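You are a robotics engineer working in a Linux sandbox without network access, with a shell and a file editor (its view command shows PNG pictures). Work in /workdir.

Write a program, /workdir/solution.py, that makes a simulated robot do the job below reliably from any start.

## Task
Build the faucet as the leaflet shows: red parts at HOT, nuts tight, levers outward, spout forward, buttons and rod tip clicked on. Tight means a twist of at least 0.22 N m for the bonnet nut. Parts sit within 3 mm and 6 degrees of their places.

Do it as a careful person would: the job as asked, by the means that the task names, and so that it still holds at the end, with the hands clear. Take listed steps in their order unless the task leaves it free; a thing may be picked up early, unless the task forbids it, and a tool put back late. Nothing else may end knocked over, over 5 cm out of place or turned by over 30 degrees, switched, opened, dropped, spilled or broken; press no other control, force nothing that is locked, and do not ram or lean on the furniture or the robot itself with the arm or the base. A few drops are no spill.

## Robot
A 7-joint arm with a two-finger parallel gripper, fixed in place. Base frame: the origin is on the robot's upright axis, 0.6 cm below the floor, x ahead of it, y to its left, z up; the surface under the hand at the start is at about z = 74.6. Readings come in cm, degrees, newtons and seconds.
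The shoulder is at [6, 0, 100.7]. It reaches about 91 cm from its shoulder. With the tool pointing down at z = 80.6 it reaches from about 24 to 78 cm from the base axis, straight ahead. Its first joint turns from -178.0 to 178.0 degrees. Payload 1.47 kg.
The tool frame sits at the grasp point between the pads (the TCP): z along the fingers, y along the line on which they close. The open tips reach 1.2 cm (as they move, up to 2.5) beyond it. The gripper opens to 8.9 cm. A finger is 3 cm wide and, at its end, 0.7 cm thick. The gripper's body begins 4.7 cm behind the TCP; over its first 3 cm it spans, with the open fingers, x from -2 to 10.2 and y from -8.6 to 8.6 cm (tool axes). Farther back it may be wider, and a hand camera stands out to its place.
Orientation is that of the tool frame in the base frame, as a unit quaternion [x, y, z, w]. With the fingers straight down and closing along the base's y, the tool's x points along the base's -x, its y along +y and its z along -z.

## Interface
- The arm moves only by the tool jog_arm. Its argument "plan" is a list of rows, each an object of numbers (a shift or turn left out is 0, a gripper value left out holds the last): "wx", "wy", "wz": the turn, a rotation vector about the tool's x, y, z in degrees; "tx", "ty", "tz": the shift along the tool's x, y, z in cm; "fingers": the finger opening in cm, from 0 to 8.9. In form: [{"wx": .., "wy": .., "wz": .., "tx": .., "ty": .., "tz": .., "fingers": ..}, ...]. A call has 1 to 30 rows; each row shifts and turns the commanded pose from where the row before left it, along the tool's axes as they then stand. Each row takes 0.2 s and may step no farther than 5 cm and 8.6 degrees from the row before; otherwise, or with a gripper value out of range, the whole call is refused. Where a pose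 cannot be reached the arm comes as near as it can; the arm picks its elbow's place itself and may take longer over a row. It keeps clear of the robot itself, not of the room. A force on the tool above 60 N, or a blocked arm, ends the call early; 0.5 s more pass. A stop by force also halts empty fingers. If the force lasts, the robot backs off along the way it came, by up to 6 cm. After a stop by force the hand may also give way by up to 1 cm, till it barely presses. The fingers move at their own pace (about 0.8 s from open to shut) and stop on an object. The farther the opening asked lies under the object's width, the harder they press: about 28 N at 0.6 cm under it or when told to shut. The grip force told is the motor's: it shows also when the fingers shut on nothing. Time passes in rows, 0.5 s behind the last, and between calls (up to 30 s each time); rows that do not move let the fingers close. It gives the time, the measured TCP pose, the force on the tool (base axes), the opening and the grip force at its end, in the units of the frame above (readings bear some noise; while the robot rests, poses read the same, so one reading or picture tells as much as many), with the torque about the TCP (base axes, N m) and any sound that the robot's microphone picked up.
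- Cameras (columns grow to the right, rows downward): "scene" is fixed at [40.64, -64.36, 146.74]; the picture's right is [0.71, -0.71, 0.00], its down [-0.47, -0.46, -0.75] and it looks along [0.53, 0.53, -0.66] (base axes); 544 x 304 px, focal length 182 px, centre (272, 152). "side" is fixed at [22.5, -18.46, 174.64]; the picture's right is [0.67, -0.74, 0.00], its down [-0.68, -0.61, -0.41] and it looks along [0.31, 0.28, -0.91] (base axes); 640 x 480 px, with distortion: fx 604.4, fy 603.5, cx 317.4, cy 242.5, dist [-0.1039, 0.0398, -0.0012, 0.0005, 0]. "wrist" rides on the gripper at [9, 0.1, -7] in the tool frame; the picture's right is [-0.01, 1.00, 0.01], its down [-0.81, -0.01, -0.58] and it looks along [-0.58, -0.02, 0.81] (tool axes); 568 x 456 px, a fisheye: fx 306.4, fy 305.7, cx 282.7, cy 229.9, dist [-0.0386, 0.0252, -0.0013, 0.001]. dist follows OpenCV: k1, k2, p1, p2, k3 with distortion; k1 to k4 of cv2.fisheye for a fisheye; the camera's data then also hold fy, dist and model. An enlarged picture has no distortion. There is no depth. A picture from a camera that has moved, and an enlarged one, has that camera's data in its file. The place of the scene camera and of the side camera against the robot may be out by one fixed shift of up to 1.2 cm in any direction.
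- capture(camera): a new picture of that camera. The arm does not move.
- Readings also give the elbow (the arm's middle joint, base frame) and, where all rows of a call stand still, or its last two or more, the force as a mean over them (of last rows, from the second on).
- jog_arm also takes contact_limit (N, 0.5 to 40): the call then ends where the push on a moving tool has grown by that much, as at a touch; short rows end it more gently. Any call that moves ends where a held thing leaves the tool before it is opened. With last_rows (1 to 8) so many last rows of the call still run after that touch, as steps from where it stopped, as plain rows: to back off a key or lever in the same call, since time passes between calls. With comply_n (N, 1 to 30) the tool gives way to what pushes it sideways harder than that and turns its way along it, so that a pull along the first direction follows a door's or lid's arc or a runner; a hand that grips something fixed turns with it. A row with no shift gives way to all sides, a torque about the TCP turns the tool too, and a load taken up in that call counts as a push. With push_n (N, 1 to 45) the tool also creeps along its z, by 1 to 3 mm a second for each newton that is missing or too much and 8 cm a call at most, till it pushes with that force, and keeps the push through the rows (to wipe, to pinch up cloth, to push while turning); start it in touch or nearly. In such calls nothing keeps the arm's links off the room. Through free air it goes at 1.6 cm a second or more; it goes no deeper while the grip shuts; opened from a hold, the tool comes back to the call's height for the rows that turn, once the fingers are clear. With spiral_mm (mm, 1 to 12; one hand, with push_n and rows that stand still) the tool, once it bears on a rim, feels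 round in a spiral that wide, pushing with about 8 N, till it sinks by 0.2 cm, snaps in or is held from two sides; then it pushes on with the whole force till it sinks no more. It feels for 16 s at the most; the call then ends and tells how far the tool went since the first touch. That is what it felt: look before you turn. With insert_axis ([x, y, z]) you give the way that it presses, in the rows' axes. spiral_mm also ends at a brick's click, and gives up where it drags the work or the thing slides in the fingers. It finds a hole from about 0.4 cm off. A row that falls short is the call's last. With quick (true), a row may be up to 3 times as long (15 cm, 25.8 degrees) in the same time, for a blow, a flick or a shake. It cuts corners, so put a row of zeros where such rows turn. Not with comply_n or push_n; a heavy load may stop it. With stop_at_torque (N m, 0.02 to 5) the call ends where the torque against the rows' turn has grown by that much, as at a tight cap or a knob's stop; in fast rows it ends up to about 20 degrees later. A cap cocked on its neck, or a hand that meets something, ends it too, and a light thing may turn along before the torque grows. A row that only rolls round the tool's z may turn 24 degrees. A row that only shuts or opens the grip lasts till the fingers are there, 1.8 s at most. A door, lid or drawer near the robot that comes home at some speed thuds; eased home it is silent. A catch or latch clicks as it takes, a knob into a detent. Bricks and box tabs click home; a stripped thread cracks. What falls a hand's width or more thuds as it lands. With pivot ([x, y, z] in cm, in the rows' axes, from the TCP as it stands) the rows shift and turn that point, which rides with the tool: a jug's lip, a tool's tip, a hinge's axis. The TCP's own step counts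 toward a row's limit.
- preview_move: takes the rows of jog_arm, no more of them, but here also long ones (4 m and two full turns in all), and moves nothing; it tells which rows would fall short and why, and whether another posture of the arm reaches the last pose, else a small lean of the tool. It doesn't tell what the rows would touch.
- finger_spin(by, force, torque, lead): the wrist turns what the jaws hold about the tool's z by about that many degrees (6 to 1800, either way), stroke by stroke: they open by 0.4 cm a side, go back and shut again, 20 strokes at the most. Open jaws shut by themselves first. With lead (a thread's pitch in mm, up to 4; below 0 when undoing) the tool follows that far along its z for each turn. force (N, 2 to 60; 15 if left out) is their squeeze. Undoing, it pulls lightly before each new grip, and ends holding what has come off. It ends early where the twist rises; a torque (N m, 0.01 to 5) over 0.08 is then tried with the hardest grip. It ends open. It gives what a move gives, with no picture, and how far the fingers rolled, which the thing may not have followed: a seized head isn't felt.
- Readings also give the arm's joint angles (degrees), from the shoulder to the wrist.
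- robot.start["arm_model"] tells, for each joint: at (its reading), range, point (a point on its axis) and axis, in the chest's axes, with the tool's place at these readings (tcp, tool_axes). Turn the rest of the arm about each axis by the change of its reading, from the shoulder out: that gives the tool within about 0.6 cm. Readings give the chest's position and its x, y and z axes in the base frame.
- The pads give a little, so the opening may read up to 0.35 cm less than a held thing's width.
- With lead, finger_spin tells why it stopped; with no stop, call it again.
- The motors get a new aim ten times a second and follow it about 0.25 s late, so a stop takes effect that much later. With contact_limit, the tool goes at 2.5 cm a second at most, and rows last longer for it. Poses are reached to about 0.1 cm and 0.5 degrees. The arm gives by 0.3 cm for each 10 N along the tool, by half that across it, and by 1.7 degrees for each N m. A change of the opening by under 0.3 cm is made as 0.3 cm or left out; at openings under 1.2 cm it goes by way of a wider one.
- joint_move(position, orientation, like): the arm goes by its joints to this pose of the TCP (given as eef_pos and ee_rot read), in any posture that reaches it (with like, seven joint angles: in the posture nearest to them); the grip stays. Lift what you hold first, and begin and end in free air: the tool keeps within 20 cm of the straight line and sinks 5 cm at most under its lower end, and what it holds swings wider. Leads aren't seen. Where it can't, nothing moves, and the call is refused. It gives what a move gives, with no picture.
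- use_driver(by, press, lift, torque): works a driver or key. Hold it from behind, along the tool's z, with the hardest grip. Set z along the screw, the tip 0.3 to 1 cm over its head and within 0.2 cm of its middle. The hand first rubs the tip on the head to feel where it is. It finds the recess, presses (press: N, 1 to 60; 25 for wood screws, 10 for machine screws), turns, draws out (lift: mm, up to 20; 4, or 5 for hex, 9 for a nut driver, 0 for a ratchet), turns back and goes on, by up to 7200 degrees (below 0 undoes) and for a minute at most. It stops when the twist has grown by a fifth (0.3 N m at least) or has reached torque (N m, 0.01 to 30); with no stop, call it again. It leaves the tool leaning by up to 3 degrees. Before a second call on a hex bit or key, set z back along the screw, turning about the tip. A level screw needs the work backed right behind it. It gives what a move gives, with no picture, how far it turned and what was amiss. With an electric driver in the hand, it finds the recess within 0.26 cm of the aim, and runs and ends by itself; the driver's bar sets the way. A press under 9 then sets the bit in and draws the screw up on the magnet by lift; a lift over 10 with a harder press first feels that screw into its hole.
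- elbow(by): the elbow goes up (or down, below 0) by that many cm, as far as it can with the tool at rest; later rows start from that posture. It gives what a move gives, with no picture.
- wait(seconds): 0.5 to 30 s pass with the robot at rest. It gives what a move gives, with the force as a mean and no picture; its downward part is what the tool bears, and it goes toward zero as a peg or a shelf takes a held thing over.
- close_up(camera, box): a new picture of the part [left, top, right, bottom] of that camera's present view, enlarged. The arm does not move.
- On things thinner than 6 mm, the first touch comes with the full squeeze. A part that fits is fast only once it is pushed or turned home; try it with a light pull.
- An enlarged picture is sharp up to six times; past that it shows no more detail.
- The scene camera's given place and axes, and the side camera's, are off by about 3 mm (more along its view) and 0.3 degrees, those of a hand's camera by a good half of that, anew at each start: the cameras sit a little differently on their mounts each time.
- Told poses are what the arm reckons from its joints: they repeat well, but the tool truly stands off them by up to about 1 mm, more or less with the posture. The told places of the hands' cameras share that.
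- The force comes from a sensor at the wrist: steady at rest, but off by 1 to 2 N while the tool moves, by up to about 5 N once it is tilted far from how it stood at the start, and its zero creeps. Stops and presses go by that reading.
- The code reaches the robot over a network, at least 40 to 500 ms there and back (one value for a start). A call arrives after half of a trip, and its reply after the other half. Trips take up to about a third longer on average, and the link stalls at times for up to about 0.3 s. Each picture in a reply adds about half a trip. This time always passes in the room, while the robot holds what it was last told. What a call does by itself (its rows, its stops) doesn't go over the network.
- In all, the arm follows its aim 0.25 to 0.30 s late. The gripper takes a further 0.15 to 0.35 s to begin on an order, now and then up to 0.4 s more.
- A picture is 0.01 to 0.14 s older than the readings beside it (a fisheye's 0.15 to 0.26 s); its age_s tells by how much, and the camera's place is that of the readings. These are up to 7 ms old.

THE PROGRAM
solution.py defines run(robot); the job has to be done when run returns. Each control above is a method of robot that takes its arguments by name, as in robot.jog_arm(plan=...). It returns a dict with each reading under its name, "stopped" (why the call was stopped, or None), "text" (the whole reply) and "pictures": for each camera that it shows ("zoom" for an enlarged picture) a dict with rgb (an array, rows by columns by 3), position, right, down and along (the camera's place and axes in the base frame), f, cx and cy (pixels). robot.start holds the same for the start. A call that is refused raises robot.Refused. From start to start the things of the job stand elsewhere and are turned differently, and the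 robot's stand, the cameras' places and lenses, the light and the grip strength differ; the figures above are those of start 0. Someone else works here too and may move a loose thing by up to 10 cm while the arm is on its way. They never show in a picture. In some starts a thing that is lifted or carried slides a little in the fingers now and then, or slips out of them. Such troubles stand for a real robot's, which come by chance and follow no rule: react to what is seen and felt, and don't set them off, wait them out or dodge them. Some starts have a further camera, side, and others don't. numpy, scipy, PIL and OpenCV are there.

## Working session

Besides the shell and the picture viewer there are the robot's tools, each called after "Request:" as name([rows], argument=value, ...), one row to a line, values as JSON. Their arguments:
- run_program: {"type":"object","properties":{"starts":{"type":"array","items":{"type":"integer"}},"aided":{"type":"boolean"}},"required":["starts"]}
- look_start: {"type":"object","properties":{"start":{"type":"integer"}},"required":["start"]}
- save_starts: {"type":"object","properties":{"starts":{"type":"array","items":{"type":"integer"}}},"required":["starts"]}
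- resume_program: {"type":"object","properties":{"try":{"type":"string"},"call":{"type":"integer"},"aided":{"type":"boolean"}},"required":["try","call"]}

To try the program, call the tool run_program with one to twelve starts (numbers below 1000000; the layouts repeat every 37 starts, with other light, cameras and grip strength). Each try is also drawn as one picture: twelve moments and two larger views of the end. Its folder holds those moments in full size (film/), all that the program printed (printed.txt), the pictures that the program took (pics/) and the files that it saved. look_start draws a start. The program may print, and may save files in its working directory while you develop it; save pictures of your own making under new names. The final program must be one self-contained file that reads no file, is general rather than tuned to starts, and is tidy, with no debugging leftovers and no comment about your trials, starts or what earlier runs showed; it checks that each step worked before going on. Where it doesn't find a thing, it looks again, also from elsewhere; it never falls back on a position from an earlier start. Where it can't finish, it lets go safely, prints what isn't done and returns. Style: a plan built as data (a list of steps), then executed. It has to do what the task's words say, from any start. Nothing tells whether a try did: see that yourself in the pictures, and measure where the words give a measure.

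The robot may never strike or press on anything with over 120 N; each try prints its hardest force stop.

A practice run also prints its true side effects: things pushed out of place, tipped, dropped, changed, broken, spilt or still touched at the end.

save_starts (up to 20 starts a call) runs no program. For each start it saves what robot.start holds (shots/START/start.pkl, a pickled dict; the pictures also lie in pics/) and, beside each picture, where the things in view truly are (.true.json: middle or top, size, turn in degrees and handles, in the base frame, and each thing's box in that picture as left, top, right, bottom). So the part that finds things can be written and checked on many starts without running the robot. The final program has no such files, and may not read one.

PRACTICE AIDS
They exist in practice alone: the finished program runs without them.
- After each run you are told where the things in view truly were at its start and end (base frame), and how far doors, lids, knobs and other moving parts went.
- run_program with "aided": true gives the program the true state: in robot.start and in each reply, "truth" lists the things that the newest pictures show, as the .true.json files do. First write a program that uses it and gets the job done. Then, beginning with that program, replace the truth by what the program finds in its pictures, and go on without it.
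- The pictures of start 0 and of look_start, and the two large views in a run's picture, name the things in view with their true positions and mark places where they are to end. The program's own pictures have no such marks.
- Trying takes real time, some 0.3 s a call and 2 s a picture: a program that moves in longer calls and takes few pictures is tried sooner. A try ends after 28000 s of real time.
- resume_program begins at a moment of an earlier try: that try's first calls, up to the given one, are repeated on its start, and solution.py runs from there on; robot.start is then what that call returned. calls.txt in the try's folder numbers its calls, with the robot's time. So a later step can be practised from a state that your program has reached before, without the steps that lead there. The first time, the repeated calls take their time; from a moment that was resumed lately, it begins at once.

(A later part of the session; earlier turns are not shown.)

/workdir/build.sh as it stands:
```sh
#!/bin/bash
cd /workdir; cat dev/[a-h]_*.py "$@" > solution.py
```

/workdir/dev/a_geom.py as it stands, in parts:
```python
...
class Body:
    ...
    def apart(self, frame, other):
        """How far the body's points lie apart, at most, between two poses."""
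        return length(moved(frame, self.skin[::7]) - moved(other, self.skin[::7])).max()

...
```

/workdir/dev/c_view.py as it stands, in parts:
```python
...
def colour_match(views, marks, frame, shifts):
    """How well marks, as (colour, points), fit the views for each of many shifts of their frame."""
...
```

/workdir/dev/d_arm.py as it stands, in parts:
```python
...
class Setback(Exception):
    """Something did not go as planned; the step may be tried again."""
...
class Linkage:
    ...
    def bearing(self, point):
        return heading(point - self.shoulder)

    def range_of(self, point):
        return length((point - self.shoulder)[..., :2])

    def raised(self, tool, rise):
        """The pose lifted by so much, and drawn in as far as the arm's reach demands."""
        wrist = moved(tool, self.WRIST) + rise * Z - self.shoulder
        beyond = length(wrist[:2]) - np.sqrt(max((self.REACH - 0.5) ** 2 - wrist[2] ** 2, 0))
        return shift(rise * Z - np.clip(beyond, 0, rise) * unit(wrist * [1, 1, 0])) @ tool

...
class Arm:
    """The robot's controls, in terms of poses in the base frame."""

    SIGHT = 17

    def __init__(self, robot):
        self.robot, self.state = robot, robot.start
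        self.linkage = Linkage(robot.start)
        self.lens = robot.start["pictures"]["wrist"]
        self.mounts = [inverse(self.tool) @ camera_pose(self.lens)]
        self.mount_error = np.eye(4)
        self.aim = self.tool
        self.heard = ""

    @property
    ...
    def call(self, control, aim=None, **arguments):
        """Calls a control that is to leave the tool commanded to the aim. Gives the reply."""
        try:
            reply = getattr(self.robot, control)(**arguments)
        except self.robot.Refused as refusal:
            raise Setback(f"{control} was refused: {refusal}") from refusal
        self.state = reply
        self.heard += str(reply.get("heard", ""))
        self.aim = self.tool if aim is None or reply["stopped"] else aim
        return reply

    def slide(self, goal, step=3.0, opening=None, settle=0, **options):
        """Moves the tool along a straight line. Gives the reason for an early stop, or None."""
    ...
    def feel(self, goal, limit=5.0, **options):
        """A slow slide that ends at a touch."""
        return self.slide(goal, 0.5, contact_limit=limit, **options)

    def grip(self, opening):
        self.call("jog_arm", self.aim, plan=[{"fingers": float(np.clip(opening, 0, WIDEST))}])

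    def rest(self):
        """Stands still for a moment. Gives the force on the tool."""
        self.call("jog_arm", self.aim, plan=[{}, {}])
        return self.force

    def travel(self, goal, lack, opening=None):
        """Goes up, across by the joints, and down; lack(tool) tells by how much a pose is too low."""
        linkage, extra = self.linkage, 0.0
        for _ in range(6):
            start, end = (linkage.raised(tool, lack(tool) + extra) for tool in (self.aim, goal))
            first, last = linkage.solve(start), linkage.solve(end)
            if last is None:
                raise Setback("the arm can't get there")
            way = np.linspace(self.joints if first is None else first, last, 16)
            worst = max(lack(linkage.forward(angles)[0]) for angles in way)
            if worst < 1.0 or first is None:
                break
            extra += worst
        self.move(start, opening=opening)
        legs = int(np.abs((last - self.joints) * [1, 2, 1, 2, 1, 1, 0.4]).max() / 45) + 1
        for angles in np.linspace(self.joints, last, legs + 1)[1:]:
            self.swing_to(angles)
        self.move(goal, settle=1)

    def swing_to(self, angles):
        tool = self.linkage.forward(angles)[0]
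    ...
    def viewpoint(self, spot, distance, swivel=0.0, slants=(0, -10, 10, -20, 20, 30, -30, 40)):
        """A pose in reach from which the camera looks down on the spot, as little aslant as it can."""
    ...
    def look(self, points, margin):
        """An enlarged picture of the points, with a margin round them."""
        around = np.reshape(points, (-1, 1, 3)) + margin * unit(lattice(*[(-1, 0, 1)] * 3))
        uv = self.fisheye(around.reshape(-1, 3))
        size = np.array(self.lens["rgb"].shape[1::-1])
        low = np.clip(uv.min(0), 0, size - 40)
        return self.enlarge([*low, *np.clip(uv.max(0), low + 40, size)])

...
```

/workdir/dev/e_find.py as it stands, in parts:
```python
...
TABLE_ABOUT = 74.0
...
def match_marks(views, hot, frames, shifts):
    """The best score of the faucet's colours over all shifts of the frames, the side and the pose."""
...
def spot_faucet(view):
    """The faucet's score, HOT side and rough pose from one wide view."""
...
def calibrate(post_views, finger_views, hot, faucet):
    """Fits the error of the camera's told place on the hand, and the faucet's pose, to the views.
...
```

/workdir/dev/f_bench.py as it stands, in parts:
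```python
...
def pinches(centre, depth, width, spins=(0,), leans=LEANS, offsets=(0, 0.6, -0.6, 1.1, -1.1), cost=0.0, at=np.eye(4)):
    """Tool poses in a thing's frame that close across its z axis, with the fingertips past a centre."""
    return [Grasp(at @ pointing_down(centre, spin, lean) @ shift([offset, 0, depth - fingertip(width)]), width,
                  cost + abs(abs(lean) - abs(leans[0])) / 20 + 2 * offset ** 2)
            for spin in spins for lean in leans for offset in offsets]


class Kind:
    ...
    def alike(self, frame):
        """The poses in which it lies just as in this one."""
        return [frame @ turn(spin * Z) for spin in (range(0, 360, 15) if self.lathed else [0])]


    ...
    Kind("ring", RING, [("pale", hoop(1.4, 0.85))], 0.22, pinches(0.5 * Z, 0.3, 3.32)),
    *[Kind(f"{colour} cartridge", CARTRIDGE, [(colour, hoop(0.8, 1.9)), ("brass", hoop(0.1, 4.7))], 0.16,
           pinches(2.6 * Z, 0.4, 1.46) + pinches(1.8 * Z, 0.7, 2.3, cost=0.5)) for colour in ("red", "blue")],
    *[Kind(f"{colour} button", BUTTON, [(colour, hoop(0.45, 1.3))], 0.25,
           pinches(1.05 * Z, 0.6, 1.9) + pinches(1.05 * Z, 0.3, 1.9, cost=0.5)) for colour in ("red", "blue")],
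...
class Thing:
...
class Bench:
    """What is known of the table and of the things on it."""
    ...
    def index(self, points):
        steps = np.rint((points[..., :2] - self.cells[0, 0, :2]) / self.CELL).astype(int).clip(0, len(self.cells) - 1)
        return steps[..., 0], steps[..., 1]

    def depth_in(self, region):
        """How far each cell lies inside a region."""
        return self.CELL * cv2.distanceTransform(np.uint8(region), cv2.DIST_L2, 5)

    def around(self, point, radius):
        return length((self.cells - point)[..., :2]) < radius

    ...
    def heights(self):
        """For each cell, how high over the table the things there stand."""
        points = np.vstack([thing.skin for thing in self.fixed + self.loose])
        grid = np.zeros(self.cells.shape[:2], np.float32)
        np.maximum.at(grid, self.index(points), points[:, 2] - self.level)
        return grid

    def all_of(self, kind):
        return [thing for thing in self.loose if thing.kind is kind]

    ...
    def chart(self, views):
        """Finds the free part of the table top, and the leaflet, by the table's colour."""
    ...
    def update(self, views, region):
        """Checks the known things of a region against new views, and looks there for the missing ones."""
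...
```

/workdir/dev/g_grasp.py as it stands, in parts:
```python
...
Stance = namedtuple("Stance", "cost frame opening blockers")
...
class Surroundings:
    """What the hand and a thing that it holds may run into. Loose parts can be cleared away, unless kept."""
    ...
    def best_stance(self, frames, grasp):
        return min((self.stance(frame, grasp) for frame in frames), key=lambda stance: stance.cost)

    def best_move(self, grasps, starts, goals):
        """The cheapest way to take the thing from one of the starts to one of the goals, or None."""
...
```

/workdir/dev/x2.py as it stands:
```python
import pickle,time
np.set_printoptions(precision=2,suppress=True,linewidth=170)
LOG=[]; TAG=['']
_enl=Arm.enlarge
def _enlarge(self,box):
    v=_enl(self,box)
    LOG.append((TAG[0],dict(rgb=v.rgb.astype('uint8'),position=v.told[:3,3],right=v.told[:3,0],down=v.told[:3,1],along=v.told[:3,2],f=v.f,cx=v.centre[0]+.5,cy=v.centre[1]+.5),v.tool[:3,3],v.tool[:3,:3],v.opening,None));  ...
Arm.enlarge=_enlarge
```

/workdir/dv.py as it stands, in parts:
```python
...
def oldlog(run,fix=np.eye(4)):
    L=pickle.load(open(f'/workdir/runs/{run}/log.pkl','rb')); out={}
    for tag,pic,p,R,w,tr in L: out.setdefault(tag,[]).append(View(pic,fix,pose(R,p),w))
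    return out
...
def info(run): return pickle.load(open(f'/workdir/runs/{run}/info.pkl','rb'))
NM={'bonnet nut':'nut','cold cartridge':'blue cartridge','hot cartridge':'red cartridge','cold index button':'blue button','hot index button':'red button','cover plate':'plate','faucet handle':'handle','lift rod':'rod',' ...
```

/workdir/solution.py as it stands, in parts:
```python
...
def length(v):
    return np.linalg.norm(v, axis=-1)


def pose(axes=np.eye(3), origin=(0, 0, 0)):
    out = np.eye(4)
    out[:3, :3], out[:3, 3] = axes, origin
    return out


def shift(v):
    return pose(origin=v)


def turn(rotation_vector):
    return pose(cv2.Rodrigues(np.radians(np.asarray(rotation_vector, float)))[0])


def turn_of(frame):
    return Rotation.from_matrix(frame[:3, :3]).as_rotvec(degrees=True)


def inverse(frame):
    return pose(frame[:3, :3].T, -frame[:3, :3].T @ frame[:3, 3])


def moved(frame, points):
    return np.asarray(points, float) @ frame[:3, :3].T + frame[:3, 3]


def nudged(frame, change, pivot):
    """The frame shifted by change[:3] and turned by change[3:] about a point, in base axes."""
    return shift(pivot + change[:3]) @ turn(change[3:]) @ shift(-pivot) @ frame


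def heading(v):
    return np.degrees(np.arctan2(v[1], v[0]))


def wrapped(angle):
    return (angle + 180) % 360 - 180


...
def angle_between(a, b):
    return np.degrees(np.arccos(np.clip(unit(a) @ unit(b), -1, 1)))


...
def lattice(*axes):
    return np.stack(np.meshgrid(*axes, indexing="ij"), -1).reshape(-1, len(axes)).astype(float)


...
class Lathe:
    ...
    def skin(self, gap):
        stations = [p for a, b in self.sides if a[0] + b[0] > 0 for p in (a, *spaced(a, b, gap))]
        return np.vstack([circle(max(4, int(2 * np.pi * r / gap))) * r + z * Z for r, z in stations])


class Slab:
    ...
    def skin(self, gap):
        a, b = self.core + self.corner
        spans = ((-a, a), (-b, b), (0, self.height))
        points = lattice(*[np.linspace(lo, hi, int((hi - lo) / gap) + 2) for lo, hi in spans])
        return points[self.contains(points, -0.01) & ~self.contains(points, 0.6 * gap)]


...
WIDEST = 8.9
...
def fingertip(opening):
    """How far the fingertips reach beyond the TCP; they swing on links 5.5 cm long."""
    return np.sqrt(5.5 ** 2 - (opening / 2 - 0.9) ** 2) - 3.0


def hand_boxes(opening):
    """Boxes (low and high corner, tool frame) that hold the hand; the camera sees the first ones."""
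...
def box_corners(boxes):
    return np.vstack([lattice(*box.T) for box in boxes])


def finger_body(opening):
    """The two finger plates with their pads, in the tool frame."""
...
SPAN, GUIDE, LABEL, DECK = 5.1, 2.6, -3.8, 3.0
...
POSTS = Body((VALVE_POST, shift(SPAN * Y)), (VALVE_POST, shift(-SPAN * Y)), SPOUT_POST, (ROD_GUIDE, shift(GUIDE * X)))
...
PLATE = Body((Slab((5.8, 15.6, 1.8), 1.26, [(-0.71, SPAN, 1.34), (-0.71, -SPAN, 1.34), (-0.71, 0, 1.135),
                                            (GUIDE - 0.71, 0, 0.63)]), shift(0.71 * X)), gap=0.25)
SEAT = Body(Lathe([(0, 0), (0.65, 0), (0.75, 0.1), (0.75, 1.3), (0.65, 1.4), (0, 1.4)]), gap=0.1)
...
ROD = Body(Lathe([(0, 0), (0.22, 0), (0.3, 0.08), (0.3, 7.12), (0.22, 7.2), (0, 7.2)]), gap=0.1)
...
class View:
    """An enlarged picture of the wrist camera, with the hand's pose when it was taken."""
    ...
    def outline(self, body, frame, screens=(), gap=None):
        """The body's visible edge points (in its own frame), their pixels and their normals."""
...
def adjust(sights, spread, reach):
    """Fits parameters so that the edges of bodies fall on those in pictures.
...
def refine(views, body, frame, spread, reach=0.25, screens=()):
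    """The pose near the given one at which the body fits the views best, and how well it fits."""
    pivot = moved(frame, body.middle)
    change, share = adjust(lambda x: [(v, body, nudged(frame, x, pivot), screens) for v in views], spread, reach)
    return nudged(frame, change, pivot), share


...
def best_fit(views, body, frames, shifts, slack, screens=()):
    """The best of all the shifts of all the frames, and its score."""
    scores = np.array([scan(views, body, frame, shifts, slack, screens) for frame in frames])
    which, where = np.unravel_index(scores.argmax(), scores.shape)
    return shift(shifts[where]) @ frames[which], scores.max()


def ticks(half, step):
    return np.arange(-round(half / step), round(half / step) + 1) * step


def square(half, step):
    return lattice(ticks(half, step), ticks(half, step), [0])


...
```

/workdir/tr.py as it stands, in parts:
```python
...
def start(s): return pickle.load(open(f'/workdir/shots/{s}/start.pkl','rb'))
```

```bash
cd /workdir && python3 - <<'E'
p='/workdir/dev/d_arm.py'; s=open(p).read()
s=s.replace('''        self.move(goal, settle=1)

''','''        if length(goal[:3, 3] - end[:3, 3]) > 0.5 and self.feel(goal, 7.0):
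            raise Setback("the hand met something on its way down")

''')
s=s.replace('''    def grip(self, opening):''','''    def trim(self, goal):
        """Takes out the small error that the joints leave at a goal."""
        for _ in range(3):
            error = goal[:3, 3] - self.tool[:3, 3]
            if length(error) > 0.06:
                self.move(shift(np.clip(0.8 * error, -0.2, 0.2)) @ self.aim)

    def sink(self, goal, limit, idle):
        """Lowers the tool in small steps to the goal, or till it pushes with the limit or a click is heard.

        It gives way to forces from the side; idle is the force that is read in free air.
        """
        clicks = self.clicks
        for _ in range(int((self.tool[2, 3] - goal[2, 3]) / self.NOTCH + limit / 3) + 2):
            error, force = goal[:3, 3] - self.tool[:3, 3], self.force - idle
            if error[2] > -0.06 or force[2] > limit:
                break
            if self.clicks > clicks:
                limit = 0
            aside = 0.6 * (error + self.GIVE * force)
            self.move(shift([*aside[:2], max(error[2], -self.NOTCH)]) @ self.aim)

    def relax(self, idle):
        """Yields to the force on the tool till next to none is left."""
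        for _ in range(8):
            force = self.force - idle
            if length(force) > 2.0:
                self.move(shift(np.clip(self.GIVE * force * [0.4, 0.4, 0.7], -1, 1)) @ self.aim)

    def grip(self, opening):''')
s=s.replace("    SIGHT = 17\n","    SIGHT, NOTCH, GIVE = 17, 0.3, 0.06\n")
s=s.replace('''        self.heard = ""\n''','''        self.clicks = 0\n''')
s=s.replace('''        self.heard += str(reply.get("heard", ""))\n''','''        self.clicks += any(sound in str(reply.get("heard")) for sound in ("snap", "click"))\n''')
open(p,'w').write(s)

p='/workdir/dev/e_find.py'; s=open(p).read()
s=s.rstrip('\n')+'''


def hand_over(level):
    """A measure of how far a tool pose leaves the hand under a level."""
    return lambda tool: max(0.0, level - moved(tool, box_corners(hand_boxes(4)))[:, 2].min())


def find_faucet(arm):
    """Looks round for the faucet and sets the camera right by it. Gives its pose and its HOT side."""
    def glance(spot, distance, margin):
        arm.travel(arm.viewpoint(spot, distance), hand_over(TABLE_ABOUT + 26), WIDEST)
        return spot_faucet(arm.look(spot, margin))

    ahead = arm.linkage.bearing(arm.tool[:3, 3])
    for reach, aside in lattice((44, 58), (0, -40, 40, -80, 80)):
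        spot = arm.linkage.shoulder * [1, 1, 0] + moved(turn((ahead + aside) * Z), [reach, 0, TABLE_ABOUT])
        score, hot, faucet = glance(spot, 42, 27)
        if score > 0.35 and 30 < arm.linkage.range_of(faucet[:3, 3]) < 72:
            score, hot, faucet = glance(faucet[:3, 3], 35, 17)
        if score > 0.55:
            post_views, finger_views = [], []
            for swivel in (-110, 0, 110):
                arm.travel(arm.viewpoint(faucet[:3, 3], 25, swivel, (-17, -10, 0)), hand_over(TABLE_ABOUT + 14))
                post_views.append(arm.look(moved(faucet, POSTS.skin), 3))
            for opening in (6, 2.5):
                arm.grip(opening)
                finger_views.append(arm.look(moved(arm.tool, finger_body(opening).skin), 0.6))
            mount_error, faucet, share = calibrate(post_views, finger_views, hot, faucet)
            if share > 0.3:
                arm.mount_error = mount_error
                return faucet, max((1, -1), key=lambda side: match_marks(post_views, side, [faucet], square(0, 1))[0])
    raise Setback("the faucet was not found")


'''
open(p,'w').write(s)
p='/workdir/dev/d_arm.py'; s=open(p).read()
s=s.replace('''        """An enlarged picture of the points, with a margin round them."""
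''','''        """An enlarged picture of the points, with a margin round them, once the arm is at rest."""
        self.rest()
''')
open(p,'w').write(s)
E
cat > dev/h_job.py <<'E'
# ---------------------------------------------------------------- handling the parts

class Handler:
    """Finds, takes, carries and sets down the loose parts."""

    CRUISE = 9.0

    def __init__(self, arm, bench):
        self.arm, self.bench = arm, bench
        self.held = self.grasp = self.in_hand = None

    def clearance(self):
        """A measure of how far a tool pose is too low to pass over the things on the table."""
        disc = cv2.getStructuringElement(cv2.MORPH_ELLIPSE, (21, 21))
        roof = self.bench.level + np.maximum(cv2.dilate(self.bench.heights(), disc) + 2.5, self.CRUISE)
        points = np.vstack([lattice(*np.linspace(low, high, 3).T) for low, high in hand_boxes(6)])
        if self.held:
            points = np.vstack([points, moved(self.in_hand, self.held.kind.body.skin[::15])])

        def lack(tool):
            places = moved(tool, points)
            return max(0.0, (roof[self.bench.index(places)] - places[:, 2]).max())

        return lack

    def go(self, tool, opening=None):
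        self.arm.travel(tool, self.clearance(), opening)

    def look_from(self, spot, points, margin, distance=27):
        """A picture of the points, taken from over a spot."""
        tool = self.arm.viewpoint(spot, distance)
        self.go(self.arm.linkage.raised(tool, self.clearance()(tool)), WIDEST)
        return self.arm.look(points, margin)

    def look_about(self, points, margin, count=2):
        """Pictures of the points from their two sides, and a third one from the robot's side."""
        middle = np.reshape(points, (-1, 3)).mean(0)
        outward = turn(self.arm.linkage.bearing(middle) * Z)
        return [self.look_from(middle + moved(outward, offset), points, margin)
                for offset in ([0, 9, 0], [0, -9, 0], [-11, 0, 0])[:count]]

    def survey(self):
        """Looks over the whole table."""
        arm, bench, views = self.arm, self.bench, []
        for column, y in enumerate(np.linspace(-47, 47, 6)):
            for x in (-15, 2, 19)[::1 if column % 2 else -1]:
                spot = moved(bench.faucet, [x, y, -DECK])
                if arm.linkage.range_of(spot) < 95:
                    arm.travel(arm.viewpoint(spot, 40), hand_over(bench.level + 27), WIDEST)
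                    views.append(arm.look(spot, 19))
        if bench.table is None:
            bench.chart(views)
        bench.update(views, bench.table & bench.around(arm.linkage.shoulder, 92))

    def examine(self, spot, radius, margin, count=2):
        self.bench.update(self.look_about(spot, margin, count), self.bench.around(spot, radius))

    def confirm(self, thing):
        """Has a close look at a loose thing and its neighbours. Tells whether it is still there."""
        self.examine(thing.middle, thing.kind.body.radius + 6, thing.kind.body.radius + 6)
        return thing in self.bench.loose

    def locate(self, kind, near):
        """A loose thing of a kind, just seen; it is looked for ever more widely."""
        bench = self.bench
        for search in range(6):
            for _ in range(3):
                known = sorted(bench.all_of(kind), key=lambda thing: length(thing.middle - near))
                if known and self.confirm(known[0]):
                    return known[0]
            if search in (1, 3):
                self.survey()
            elif search < 5:
                self.examine(bench.last_seen.get(kind, near), 17, 14, 3)
        raise Setback(f"no {kind.name} was found")

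    def sighted(self, thing):
        """The pose of a thing that lies before the fingers, from a new picture."""
        body = thing.kind.body
        view = self.arm.look(thing.skin, 0.8)
        screens = [(t.kind.body, t.frame) for t in self.bench.fixed + self.bench.loose
                   if t is not thing and length(t.skin - thing.middle).min() < body.radius + 5]
        frame, share = refine([view], body, thing.frame, [0.15, 0.15, 0.01, 0, 0, 0 if thing.kind.lathed else 1],
                              0.2, screens)
        hidden = len(view.outline(body, frame, screens)[0]) < 0.5 * len(view.outline(body, frame)[0])
        trace("sighted", thing, frame, share, hidden)
        if hidden:
            return thing.frame
        if share < 0.22 or body.apart(frame, thing.frame) > 0.5:
            raise Setback(f"the {thing.kind.name} is no longer where it was")
        return frame

    def pick(self, thing, move):
        arm, grasp = self.arm, move.grasp
        thing.frame = move.start.frame
        self.go(thing.frame @ grasp.frame @ shift(-4.5 * Z), move.start.opening)
        thing.frame = self.sighted(thing)
        if arm.feel(thing.frame @ grasp.frame):
            raise Setback(f"the fingers met something on the way to the {thing.kind.name}")
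        arm.trim(thing.frame @ grasp.frame)
        thing.frame = self.sighted(thing)
        arm.grip(0)
        if abs(arm.opening - grasp.width) > 0.25:
            raise Setback(f"the fingers missed the {thing.kind.name}")
        off_middle = (inverse(arm.tool) @ thing.frame @ grasp.frame @ shift(2 * Z))[1, 3]
        self.held, self.grasp, self.in_hand = thing, grasp, shift(-off_middle * Y) @ inverse(arm.tool) @ thing.frame
        self.bench.loose.remove(thing)
        arm.move(shift(3 * Z) @ arm.aim, step=0.6)

    def check_hold(self):
        """Sees how the held thing now sits in the fingers."""
        body = self.held.kind.body
        if abs(self.arm.opening - self.grasp.width) > 0.3:
            raise Setback(f"the {self.held.kind.name} has slipped")
        view = self.arm.look(moved(self.arm.tool @ self.in_hand, body.skin), 1.0)
        pivot, swivel = 1.8 * Z, 0 if self.held.kind.lathed else 1

        def fitted(frame, spread):
            change, share = adjust(lambda x: [(view, body, view.tool @ nudged(frame, x, pivot), ())], spread, 0.15)
            return nudged(frame, change, pivot), share

        kept, share = fitted(self.in_hand, [0.1, 0.05, 0.02, 0.3, 1, swivel])
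        tilts = [view.tool @ nudged(self.in_hand, np.r_[0, 0, 0, 0, tilt, 0], pivot) for tilt in ticks(24, 4)]
        slides = lattice(ticks(1.0, 0.1), [0], ticks(1.0, 0.1) + 0.5) @ view.tool[:3, :3].T
        rough = inverse(view.tool) @ best_fit([view], body, tilts, slides, 0.08)[0]
        slid, slid_share = fitted(rough, [0.2, 0.05, 0.2, 0.3, 4, swivel])
        trace("hold", self.in_hand, kept, share, slid, slid_share)
        self.in_hand = slid if slid_share > share + 0.08 else kept

    def let_go(self, opening, idle):
        """Opens the fingers once no force is left on them, and draws back. Gives the thing."""
        arm, thing = self.arm, self.held
        arm.relax(idle)
        thing.frame, self.held = arm.tool @ self.in_hand, None
        arm.grip(opening)
        self.withdraw()
        return thing

    def withdraw(self):
        self.arm.move(self.arm.aim @ shift(-4.5 * Z), step=1.0)

    def free_places(self, thing, up):
        """Poses for a thing on a clear spot of the table that is in easy reach."""
        bench = self.bench
        room = np.minimum(bench.depth_in(bench.table & (bench.heights() <= 0) & ~bench.around(bench.faucet[:3, 3], 15)),
                          thing.kind.body.radius + 9)
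        merit = (room - 0.3 * np.maximum(np.abs(self.arm.linkage.range_of(bench.cells) - 50) - 8, 0)
                 - 0.02 * length(bench.cells - thing.middle))
        spot = bench.cells[np.unravel_index(merit.argmax(), merit.shape)]
        rests = thing.kind.rests(up)
        return [shift(spot) @ frame for frame in (rests[::len(rests) // 12] if rests[1:] else thing.kind.alike(rests[0]))]

    def set_down(self, stance):
        arm = self.arm
        self.go(shift(2.5 * Z) @ stance.frame @ inverse(self.in_hand))
        self.check_hold()
        idle, tool = arm.force, stance.frame @ inverse(self.in_hand)
        arm.feel(shift(0.6 * Z) @ tool)
        arm.sink(shift(-0.6 * Z) @ tool, 2.5 + self.held.kind.body.radius / 3, idle)
        self.bench.loose.append(self.let_go(stance.opening, idle))

    def take(self, thing, move, surroundings, kept):
        """Picks a thing up for a move, or else clears away a thing that is in the way. Tells which it did."""
        blockers = surroundings.blockers(move)
        trace("take", thing, move, blockers)
        if not blockers:
            self.pick(thing, move)
        elif self.confirm(blockers[0]):
            self.set_aside(blockers[0], (*kept, thing))
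        return not blockers

    def set_aside(self, thing, kept=(), goals=()):
        """Moves a thing to a clear spot, and lays it so that it can go on from there to the goals."""
        kind = thing.kind
        surroundings = Surroundings(self.arm.linkage, self.bench, thing, kept)
        places = self.free_places(thing, max(kind.ups, key=lambda up: up @ thing.frame[2, :3]))
        onward = surroundings.best_move(kind.grasps, places, goals) if goals and not kind.lathed else None
        starts = kind.alike(thing.frame)
        move = (onward and surroundings.best_move(kind.grasps, starts, [onward.start.frame])
                or surroundings.best_move(kind.grasps, starts, places))
        if not move:
            raise Setback(f"the fingers can't get at the {kind.name}")
        if self.take(thing, move, surroundings, kept):
            self.set_down(move.goal)

    def fetch(self, kind, place):
        """Takes a thing of a kind in a grasp that can bring it to a place. Gives the stance there."""
        goals, near = kind.alike(place), place[:3, 3]
        for _ in range(7):
            thing = self.locate(kind, near)
            surroundings = Surroundings(self.arm.linkage, self.bench, thing)
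            move = surroundings.best_move(kind.grasps, kind.alike(thing.frame), goals)
            if not move:
                self.set_aside(thing, goals=goals)
            elif self.take(thing, move, surroundings, ()):
                return move.goal
            near = thing.middle
        raise Setback(f"the {kind.name} can't be taken in a way that fits")

    def recover(self):
        """Brings the hand back to free air, and sets down what it still holds."""
        arm, thing = self.arm, self.held
        if thing and arm.opening > 0.35:
            arm.slide(shift(3 * Z) @ arm.aim, 1.0)
            thing.frame = arm.tool @ self.in_hand
            places = [place for up in thing.kind.ups for place in self.free_places(thing, up)]
            stance = Surroundings(arm.linkage, self.bench, thing).best_stance(places, self.grasp)
            self.set_down(stance if stance.cost < np.inf else Stance(0, places[0], self.grasp.width + 1.6, []))
            return
        if thing:
            self.bench.last_seen[thing.kind] = np.r_[arm.tool[:2, 3], self.bench.level]
        self.held = None
        arm.grip(arm.opening + 0.6)
        arm.slide(arm.aim @ shift(-3 * Z), 1.0)


# ---------------------------------------------------------------- the job

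# place: the part's pose in the faucet's frame when it is fitted; entry: its height when it meets
# its host; release: the height at which it is let go; push: the force that the fingers put it on
# with; host: the kind that it is centred on, if not the posts; finish: what is done to it then.
Step = namedtuple("Step", "title kind place entry release push host finish", defaults=(None, None))


def leaflet_steps(hot):
    sides = [("HOT", "red", hot * SPAN), ("COLD", "blue", -hot * SPAN)]
    return [
        Step("cover plate", "cover plate", shift([0, 0, 0]), 5.2, 0.0, 10),
        *[Step(f"{side} seat", "seat", shift([0, y, 1.2]), 4.2, 3.6, 6) for side, _, y in sides],
        *[Step(f"{side} cartridge", f"{colour} cartridge", shift([0, y, 2.6]), 4.2, 2.6, 18)
          for side, colour, y in sides],
        *[Step(f"{side} bonnet nut", "nut", shift([0, y, 3.4]), 6.1, 4.0, 6, finish="tighten") for side, _, y in sides],
        Step("lift rod", "rod", shift([GUIDE, 0, 0]), 1.8, 0.0, 6),
        Step("rod tip", "rod tip", shift([GUIDE, 0, 6.2]), 7.2, 6.35, 6, "rod", "click"),
        Step("spout ring", "ring", shift([0, 0, 1.8]), 5.2, 3.4, 6),
        Step("spout", "spout", shift([0, 0, 2.7]), 5.2, 2.7, 12, finish="align"),
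        *[Step(f"{side} handle", "handle", shift([0, y, 1.9]) @ turn(np.sign(y) * 90 * Z), 5.0, 1.9, 14, "nut", "align")
          for side, _, y in sides],
        *[Step(f"{side} button", f"{colour} button", shift([0, y, 7.5]), 8.2, 7.65, 8, "handle", "click")
          for side, colour, y in sides],
    ]


class Fitter(Handler):
    """Does the steps of the leaflet."""

    TRIES = 5

    def place_of(self, step, height=None):
        rise = 0 if height is None else height - step.place[2, 3]
        return shift(rise * Z) @ self.bench.faucet @ step.place

    def height_of(self, frame):
        return frame[2, 3] - self.bench.faucet[2, 3]

    def screens(self, thing):
        """The fitted things that may hide some of this one."""
        return [(t.kind.body, t.frame) for t in self.bench.fixed
                if t is not thing and (t.kind.grasps or t is self.bench.posts)]

    def mouth_offset(self, step, stance):
        """How far from its nominal place the camera sees the spot where the held part has to go on."""
        mouth = self.place_of(step, step.entry)[:3, 3]
        hosts = [t for t in self.bench.fixed if t.kind.name == step.host] or [self.bench.posts]
        host = min(hosts, key=lambda thing: length(thing.middle - mouth))
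        held = self.held.kind.body
        view = self.arm.look(host.skin[length(host.skin - mouth) < held.radius + 3], 0.7)
        tilt = 2.0 if host.kind.body is ROD else 0
        frame, share = refine([view], host.kind.body, host.frame, [0.08, 0.08, 0.01, tilt, tilt, 0], 0.15 + 0.1 * tilt,
                              self.screens(host) + [(held, view.tool @ self.in_hand)])
        trace("host", host, frame, share)
        frame = frame if share > 0.25 else host.frame
        spot = (mouth[2] - frame[2, 3]) * Z if step.host else moved(inverse(host.frame), mouth)
        return (moved(frame, spot) - mouth) * [1, 1, 0]

    def insert(self, step, stance):
        """Puts the held part on or in its host and lets go of it."""
        arm = self.arm

        def tool_for(height, offset):
            return shift(offset + (height - step.release) * Z) @ stance.frame @ inverse(self.in_hand)

        def left():
            return self.height_of(arm.tool @ self.in_hand) - step.release

        before = -0.8 * self.bench.faucet[:3, 0] if step.kind in ("ring", "spout") else np.zeros(3)
        drops = step.release > step.place[2, 3] + 1
        hover = step.entry + (4.0 if step.kind in ("nut", "handle") else 2.0)
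        self.go(tool_for(hover, before))
        for _ in range(3):
            self.check_hold()
            offset = self.mouth_offset(step, stance)
            idle, goal = arm.force, tool_for(step.release - (0 if drops else 0.6), offset)
            if not arm.feel(tool_for(step.entry + 0.35, offset + before)):
                arm.feel(tool_for(step.entry + 0.3, offset))
                arm.trim(tool_for(step.entry + 0.3, offset))
            arm.sink(tool_for(step.entry - 0.5, offset), 7, idle)
            if left() < step.entry - step.release - 0.3:
                arm.sink(goal, step.push, idle)
            trace("sunk", self, left(), idle)
            if left() > 0.25:
                arm.relax(idle)
                arm.call("jog_arm", plan=[{}] * 3, push_n=8, spiral_mm=4, insert_axis=(-arm.tool[2, :3]).tolist())
                goal[:2, 3] = arm.tool[:2, 3]
                arm.sink(goal, step.push, idle)
                trace("spiral", self, left(), idle)
            if left() <= 0.25:
                return self.let_go(stance.opening, idle)
            arm.relax(idle)
            arm.move(shift((hover - step.release - left()) * Z) @ arm.aim, step=0.6)
            arm.move(tool_for(hover, before))
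        raise Setback(f"the {step.title} does not go on")

    def inspect(self, step):
        """The part as it is seen at its place on the faucet, or None."""
        thing = Thing(KINDS[step.kind], self.place_of(step))
        body = thing.kind.body
        if body is SEAT:
            views = [self.look_from(thing.middle, thing.skin, 2.0, 22)]
        else:
            views = self.look_about(thing.skin, 2.0)
        screens, swivel = self.screens(thing), 0 if thing.kind.lathed or body is PLATE else 4
        frames = [thing.frame @ turn(yaw * Z) for yaw in np.unique(ticks(6, 1) * swivel)]
        rises = np.arange(-0.1, min(step.entry - step.place[2, 3], 2.5), 0.15)
        frame, _ = best_fit(views, body, frames, lattice(ticks(0.3, 0.15), ticks(0.3, 0.15), rises), 0.1, screens)
        tilt = 2.0 if body is ROD else 0.3
        thing.frame, share = refine(views, body, frame, [0.15, 0.15, 0.2, tilt, tilt, swivel], 0.15, screens)
        colour = colour_match(views, thing.kind.marks, thing.frame, square(0, 1))[0]
        trace("inspect", self, step, thing, share, colour)
        return thing if share > 0.25 or body is SEAT else None

    def hand_on(self, thing, grasps, frames):
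        """Brings the hand over a fitted thing, ready for the best of the grasps. Gives that move."""
        for _ in range(3):
            move = Surroundings(self.arm.linkage, self.bench, thing).best_move(grasps, frames, frames)
            if not move:
                break
            if not move.start.blockers:
                return move
            if self.confirm(move.start.blockers[0]):
                self.set_aside(move.start.blockers[0])
        raise Setback(f"the fingers can't get at the fitted {thing.kind.name}")

    def tighten(self, step, nut):
        """Screws a nut down till it resists with more than the twist asked for."""
        arm = self.arm
        nut.frame = self.place_of(step, self.height_of(nut.frame))
        move = self.hand_on(nut, pinches(0.9 * Z, 0.5, 3.36, leans=[0], offsets=[0]), nut.kind.alike(nut.frame))
        tool = move.start.frame @ move.grasp.frame
        self.go(shift(4 * Z) @ tool, 4.2)
        if arm.feel(tool):
            raise Setback("the fingers met something on the way to the nut")
        arm.trim(tool)
        idle = arm.rest()
        for _ in range(3):
            reply = arm.call("finger_spin", by=1800, force=25, torque=SPIN_TORQUE, lead=2)
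            trace("spin", self, reply)
            arm.grip(0)
            arm.relax(idle)
            first, slack, twist = arm.aim, arm.state["torque"][2], 0.0
            for _ in range(12):
                if twist < PROOF_TORQUE:
                    arm.move(arm.aim @ turn(0.7 * Z))
                    twist = arm.state["torque"][2] - slack
                    trace("twist", twist)
            arm.grip(4.2)
            arm.move(first)
            if twist >= PROOF_TORQUE:
                return self.withdraw()
        raise Setback("the nut does not get tight")

    def click(self, step, thing):
        """Presses a part home with the shut fingertips."""
        arm = self.arm
        top = thing.kind.body.skin[:, 2].max()
        upright = shift(moved(thing.frame, top * Z) - top * Z)
        move = self.hand_on(thing, pinches((top + 0.6) * Z, 0, 0, leans=[0], offsets=[0]), thing.kind.alike(upright))
        tool = move.start.frame @ move.grasp.frame
        self.go(tool, 0)
        idle = arm.rest()
        arm.sink(shift(-2.2 * Z) @ tool, CLICK_FORCE, idle)
        trace("pressed", self, idle)
        arm.relax(idle)
        self.withdraw()

    def align(self, step, thing):
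        """Turns a spout or a handle on its post till it points as it should."""
        arm = self.arm
        goal = thing.frame @ turn(-self.yaw_error(step, thing) * Z)
        move = Surroundings(arm.linkage, self.bench, thing, self.bench.loose).best_move(
            thing.kind.grasps, [thing.frame], [goal])
        if not move:
            raise Setback(f"the fingers can't get at the {step.title}")
        tool = thing.frame @ move.grasp.frame
        self.go(tool @ shift(-4.5 * Z), move.start.opening)
        if arm.feel(tool):
            raise Setback(f"the fingers met something on the way to the {step.title}")
        idle = arm.rest()
        arm.grip(0)
        for angle in np.linspace(0, -self.yaw_error(step, thing), 4)[1:]:
            arm.move(thing.frame @ turn(angle * Z) @ move.grasp.frame, step=0.3)
        arm.relax(idle)
        arm.grip(move.goal.opening)
        self.withdraw()

    def yaw_error(self, step, thing):
        return 0.0 if thing.kind.lathed else wrapped(heading(thing.frame[:3, 0]) - heading(self.place_of(step)[:3, 0]))

    def fit(self, step):
        """Does one step, and does it over till the part is seen and felt to be as it should."""
        clicks, tight, thing = self.arm.clicks, False, None
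        for attempt in range(self.TRIES):
            try:
                thing = self.inspect(step) if thing else None
                if not thing:
                    stance = self.fetch(KINDS[step.kind], self.place_of(step, step.release))
                    thing = self.held
                    self.insert(step, stance)
                    thing = self.inspect(step)
                for _ in range(3):
                    if not thing:
                        raise Setback("it is not seen in its place")
                    proud = self.height_of(thing.frame) - step.place[2, 3] > 0.3 and step.kind != "seat"
                    if step.finish == "tighten" and not tight:
                        self.tighten(step, thing)
                        tight = True
                    elif step.finish == "click" and self.arm.clicks == clicks:
                        self.click(step, thing)
                    elif step.finish == "align" and abs(self.yaw_error(step, thing)) > 3:
                        self.align(step, thing)
                    elif proud:
                        raise Setback("it stands too high")
                    else:
                        if step.kind == "seat":
                            thing.frame = self.place_of(step)
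                        thing.frame[2, 3] = self.place_of(step)[2, 3]
                        self.bench.fixed.append(thing)
                        return
                    thing = self.inspect(step)
            except Setback as setback:
                print(f"{step.title}: {setback}")
                self.recover()
        raise Setback(f"gave up on the {step.title}")


SPIN_TORQUE, PROOF_TORQUE, CLICK_FORCE = 0.33, 0.26, 48
E
cat > dev/x3.py <<'E'
def trace(what,*a):
    out=what
    if what=='sighted': th,fr,sh,hid=a; out+=f' {th.kind.name} d{fr[:3,3]-th.frame[:3,3]} {sh:.2f} {"HID" if hid else ""}'
    if what=='hold': h,k,s,sl,ss=a; out+=f' kept{k[:3,3]-h[:3,3]}{turn_of(k@inverse(h)).round(1)} {s:.2f} slid{sl[:3,3]-h[:3,3]}{turn_of(sl@inverse(h)).round(1)} {ss:.2f}'
    if what=='take': th,m,b=a; out+=f' {th.kind.name} sc{th.score:.2f} @{moved(inverse(ST["F"]),th.middle).round(1)} cost {m.grasp.cost:.1f}+{m.start.cost:.1f}+{m.goal.cost:.1f} lean{angle_between(m.grasp.frame[:3,2],-Z):.0f} to{moved(inverse(ST["F"]),m.goal.frame[:3,3]).round()} {[x.kind.name for x in b]}'
    if what=='host': th,fr,sh=a; out+=f' {th.kind.name} d{fr[:3,3]-th.frame[:3,3]} {sh:.2f}'
    if what in('sunk','spiral'): f,l,idle=a; out+=f' left {l:.2f} at{(inverse(ST["F"])@f.arm.tool@f.in_hand)[:3,3]} F{(f.arm.force-idle).round(0)}'
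    if what=='inspect': f,st,th,sh,c=a; e=inverse(f.place_of(st))@th.frame; out+=f' d{e[:3,3]}{turn_of(e).round(1)} {sh:.2f} col{c:.2f}'
    if what=='spin': f,r=a; out+=f' {r.get("fingers rolled")} {r["stopped"]} z{f.height_of(f.arm.tool):.2f} '+str({k:v for k,v in r.items() if k not in STD})
    if what=='twist': out+=f' {a[0]:.2f}'
    if what=='pressed': f,idle=a; out+=f' tip z{f.height_of(f.arm.tool)-fingertip(0):.2f} F{(f.arm.force-idle).round(0)} clicks{f.arm.clicks}'
    if what=='note': out=' '.join(map(str,a))
    open('trace.txt','a').write(f'[{len(LOG)}|{NC[0]}] {out}\n')
STD={'stopped','text','time_s','eef_pos','ee_rot','force','torque','grip_width','grasp_force','joint angles','elbow',"joints allow a turn about the tool's z of",'chest position','chest axes','pictures','truth','mean force','fingers rolled','strokes'}
ST={}; NC=[0]
_call=Arm.call
def _c(self,control,aim=None,**k):
    NC[0]+=1; r=_call(self,control,aim,**k)
    if r['stopped'] or r.get('heard'): trace('note','  !',control,(r['stopped'] or '')[:110],r.get('heard',''),np.array(r['force']),'w',r['grip_width'])
    return r
Arm.call=_c
_e2=Arm.enlarge
def _e(self,box): NC[0]+=1; return _e2(self,box)
Arm.enlarge=_e
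import builtins
def print(*a): builtins.print(*a); trace('note','PRINT',*a)
def run(robot):
  arm=Arm(robot); t0=time.time()
  try:
    F,hot=find_faucet(arm); ST.update(F=F,hot=hot,fix=arm.mount_error); f=Fitter(arm,Bench(F)); TAG[0]='survey'; f.survey()
    trace('note','faucet',F[:3,3],heading(F[:3,0]),hot,[(t.kind.name,round(t.score,2)) for t in f.bench.loose])
    for st in leaflet_steps(hot):
        TAG[0]=st.title; trace('note','=====',st.title,arm.state['time_s'],round(time.time()-t0),round(time.process_time()))
        f.fit(st)
    print('done')
  except Setback as e: print('FAILED',e)
  finally: pickle.dump([(a,{**p,'rgb':cv2.imencode('.jpg',p['rgb'],[1,97])[1]},*r) for a,p,*r in LOG],open('log.pkl','wb')); pickle.dump(ST,open('info.pkl','wb'))
E
python3 - <<'E'
p='/workdir/dv.py'; s=open(p).read()
s=s.replace("out.setdefault(tag,[]).append(View(pic,fix,pose(R,p),w))","out.setdefault(tag,[]).append(View(unz(pic),fix,pose(R,p),w))")
s+='''
def unz(pic): return pic if pic['rgb'].ndim==3 else {**pic,'rgb':cv2.imdecode(pic['rgb'],1)}
def trace(*a): pass
class Log:
    def __init__(s,run): s.L=pickle.load(open(f'/workdir/runs/{run}/log.pkl','rb')); s.I=info(run); s.F=s.I['F']
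    def __getitem__(s,i): tag,pic,p,R,w,tr=s.L[i]; return View(unz(pic),s.I['fix'],pose(R,p),w)
    def rgb(s,i): return unz(s.L[i][1])['rgb']
'''
open(p,'w').write(s)
E
./build.sh dev/x2.py dev/x3.py; python3 -m pyflakes solution.py 2>&1 | head; python3 -c "import solution" && wc -l solution.py
```

```text
python3.13: No module named pyflakes
1845 solution.py
```

Request:
run_program(starts=[3,4,7])

```text
start 3: the program ran to its end; ended at 1076 s after 828 calls; force stops 0; side effects: none; picture: runs/020_start3/film.png
truly, at the start (base frame, cm): cover plate middle [31.5, 0.1, 74.6], turned -88.0 degrees; valve seat middle [35.0, -21.0, 74.4], turned 82.0 degrees; hot cartridge middle [40.9, -25.1, 76.1], turned 81.0 degrees; faucet handle middle [54.5, 20.6, 76.8], turned 115.0 degrees; valve seat middle [32.7, -13.9, 74.4], turned -13.0 degrees; cold cartridge middle [44.0, -11.5, 76.1], turned -100.0 degrees; faucet handle middle [60.5, 0.5, 76.8], turned -116.0 degrees; spout ring middle [55.9, 32.4, 74.1], turned 15.0 degrees; spout middle [49.4, -27.8, 75.3], turned 78.0 degrees; lift rod middle [55.0, -15.5, 78.5], turned -129.0 degrees; bonnet nut middle [33.3, -25.6, 74.5], turned -8.0 degrees; hot index button middle [31.0, 22.1, 74.5], turned -103.0 degrees; bonnet nut middle [38.0, 15.8, 74.5], turned -107.0 degrees; cold index button middle [27.8, -22.2, 74.5], turned -167.0 degrees; lift rod tip middle [44.7, 24.0, 74.6], turned 93.0 degrees; parts block middle [56.3, -15.3, 75.6], turned -101.0 degrees
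truly, at the end (base frame, cm): cover plate middle [45.4, 0.1, 77.6], turned -90.0 degrees; valve seat middle [44.7, -4.9, 78.6], turned 140.0 degrees; hot cartridge middle [44.7, 5.3, 81.7], turned 126.0 degrees; faucet handle middle [54.5, 20.6, 76.8], turned 115.0 degrees; valve seat middle [44.7, 5.3, 78.6], turned 24.0 degrees; cold cartridge middle [44.7, -4.9, 81.7], turned -11.0 degrees; faucet handle middle [60.5, 0.5, 76.8], turned -116.0 degrees; spout ring middle [44.7, 0.2, 78.9], turned -46.0 degrees; spout middle [49.4, -27.8, 75.3], turned 78.0 degrees; lift rod middle [47.4, 0.2, 80.3], turned -114.0 degrees; bonnet nut middle [44.7, -4.9, 80.9], turned -12.0 degrees; hot index button middle [31.0, 22.1, 74.5], turned -103.0 degrees; bonnet nut middle [44.7, 5.3, 80.9], turned -96.0 degrees; cold index button middle [27.8, -22.2, 74.5], turned -167.0 degrees; lift rod tip middle [47.4, 0.2, 83.8], turned 49.0 degrees; parts block middle [56.3, -15.3, 75.6], turned -101.0 degrees
rod tip: the rod tip is no longer where it was
spout: the fingers can't get at the spout
spout: the fingers can't get at the spout
spout: the fingers can't get at the spout
spout: the fingers can't get at the spout
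spout: the spout is no longer where it was
FAILED gave up on the spout

start 4: the program ran to its end; ended at 1117 s after 796 calls; force stops 0; side effects: none; picture: runs/020_start4/film.png
truly, at the start (base frame, cm): cover plate middle [25.5, 28.1, 74.9], turned -19.0 degrees; valve seat middle [48.3, 17.9, 74.7], turned 129.0 degrees; hot cartridge middle [67.1, 15.2, 76.3], turned -88.0 degrees; faucet handle middle [26.1, 50.2, 77.1], turned 10.0 degrees; valve seat middle [16.4, 41.3, 74.7], turned 151.0 degrees; cold cartridge middle [51.7, 30.0, 76.3], turned -7.0 degrees; faucet handle middle [17.6, 56.0, 77.1], turned 166.0 degrees; spout ring middle [38.1, 50.0, 74.4], turned 63.0 degrees; spout middle [57.1, 23.1, 75.3], turned -145.0 degrees; lift rod middle [61.1, 32.0, 78.8], turned -146.0 degrees; bonnet nut middle [14.0, 46.9, 74.8], turned -41.0 degrees; hot index button middle [37.8, 14.2, 74.8], turned 19.0 degrees; bonnet nut middle [9.8, 38.7, 74.8], turned 169.0 degrees; cold index button middle [39.0, 24.2, 74.8], turned -54.0 degrees; lift rod tip middle [3.7, 53.1, 74.9], turned 90.0 degrees
truly, at the end (base frame, cm): cover plate middle [33.9, 38.2, 77.9], turned -42.0 degrees; valve seat middle [37.3, 34.4, 78.9], turned 151.0 degrees; hot cartridge middle [29.6, 41.1, 82.0], turned -40.0 degrees; faucet handle middle [26.1, 50.2, 77.1], turned 10.0 degrees; cold cartridge middle [37.2, 34.4, 82.0], turned 12.0 degrees; faucet handle middle [25.0, 57.3, 77.1], turned 166.0 degrees; spout ring middle [33.4, 37.8, 79.2], turned 34.0 degrees; spout middle [57.1, 23.1, 75.3], turned -145.0 degrees; lift rod middle [35.2, 39.7, 80.6], turned -124.0 degrees; bonnet nut middle [29.6, 41.2, 81.2], turned -23.0 degrees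; hot index button middle [37.8, 14.2, 74.8], turned 19.0 degrees; bonnet nut middle [37.3, 34.4, 81.2], turned 80.0 degrees; cold index button middle [39.0, 24.2, 74.8], turned -54.0 degrees; lift rod tip middle [35.2, 39.7, 84.1], turned 49.0 degrees; parts block middle [58.9, 35.0, 75.8], turned -37.0 degrees
spout: the fingers can't get at the spout
spout: the fingers can't get at the spout
spout: the fingers can't get at the spout
spout: the fingers can't get at the spout
spout: the fingers can't get at the spout
FAILED gave up on the spout

start 7: the program ran to its end; ended at 1307 s after 1044 calls; force stops 0; side effects: none; picture: runs/020_start7/film.png
truly, at the start (base frame, cm): cover plate middle [32.8, 31.5, 75.0], turned -98.0 degrees; valve seat middle [20.7, 46.5, 74.8], turned -21.0 degrees; hot cartridge middle [64.9, 29.6, 77.7], turned 54.0 degrees; faucet handle middle [25.5, 59.6, 77.3], turned -130.0 degrees; valve seat middle [46.5, 22.6, 74.8], turned -59.0 degrees; cold cartridge middle [58.5, 16.4, 76.5], turned -56.0 degrees; faucet handle middle [41.3, 50.1, 77.3], turned -133.0 degrees; spout ring middle [59.6, 52.1, 74.6], turned -25.0 degrees; spout middle [82.2, 24.7, 75.5], turned 101.0 degrees; lift rod middle [65.0, 27.3, 78.9], turned -21.0 degrees; bonnet nut middle [49.5, 15.7, 74.9], turned -48.0 degrees; hot index button middle [28.2, 49.5, 74.9], turned -107.0 degrees; bonnet nut middle [18.7, 51.4, 74.9], turned -99.0 degrees; cold index button middle [10.5, 51.8, 74.9], turned 46.0 degrees; lift rod tip middle [49.8, 28.5, 75.0], turned -166.0 degrees
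truly, at the end (base frame, cm): cover plate middle [41.4, 42.4, 78.0], turned -45.0 degrees; valve seat middle [37.3, 45.5, 79.0], turned -39.0 degrees; hot cartridge middle [4.4, 63.4, 76.5], turned 56.0 degrees; faucet handle middle [25.5, 59.6, 77.3], turned -130.0 degrees; valve seat middle [44.5, 38.3, 79.0], turned -49.0 degrees; cold cartridge middle [58.5, 16.4, 76.5], turned -56.0 degrees; faucet handle middle [66.8, 3.8, 77.3], turned -169.0 degrees; spout ring middle [59.6, 52.1, 74.6], turned -25.0 degrees; spout middle [82.2, 24.7, 75.5], turned 101.0 degrees; lift rod middle [65.0, 27.3, 78.9], turned -21.0 degrees; bonnet nut middle [49.5, 15.7, 74.9], turned -48.0 degrees; hot index button middle [28.2, 49.5, 74.9], turned -107.0 degrees; bonnet nut middle [18.7, 51.4, 74.9], turned -99.0 degrees; cold index button middle [10.5, 51.8, 74.9], turned 46.0 degrees; lift rod tip middle [49.8, 28.5, 75.0], turned -166.0 degrees
HOT cartridge: the HOT cartridge does not go on
HOT cartridge: the HOT cartridge does not go on
HOT cartridge: the HOT cartridge does not go on
HOT cartridge: the HOT cartridge does not go on
HOT cartridge: the HOT cartridge does not go on
FAILED gave up on the HOT cartridge
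```

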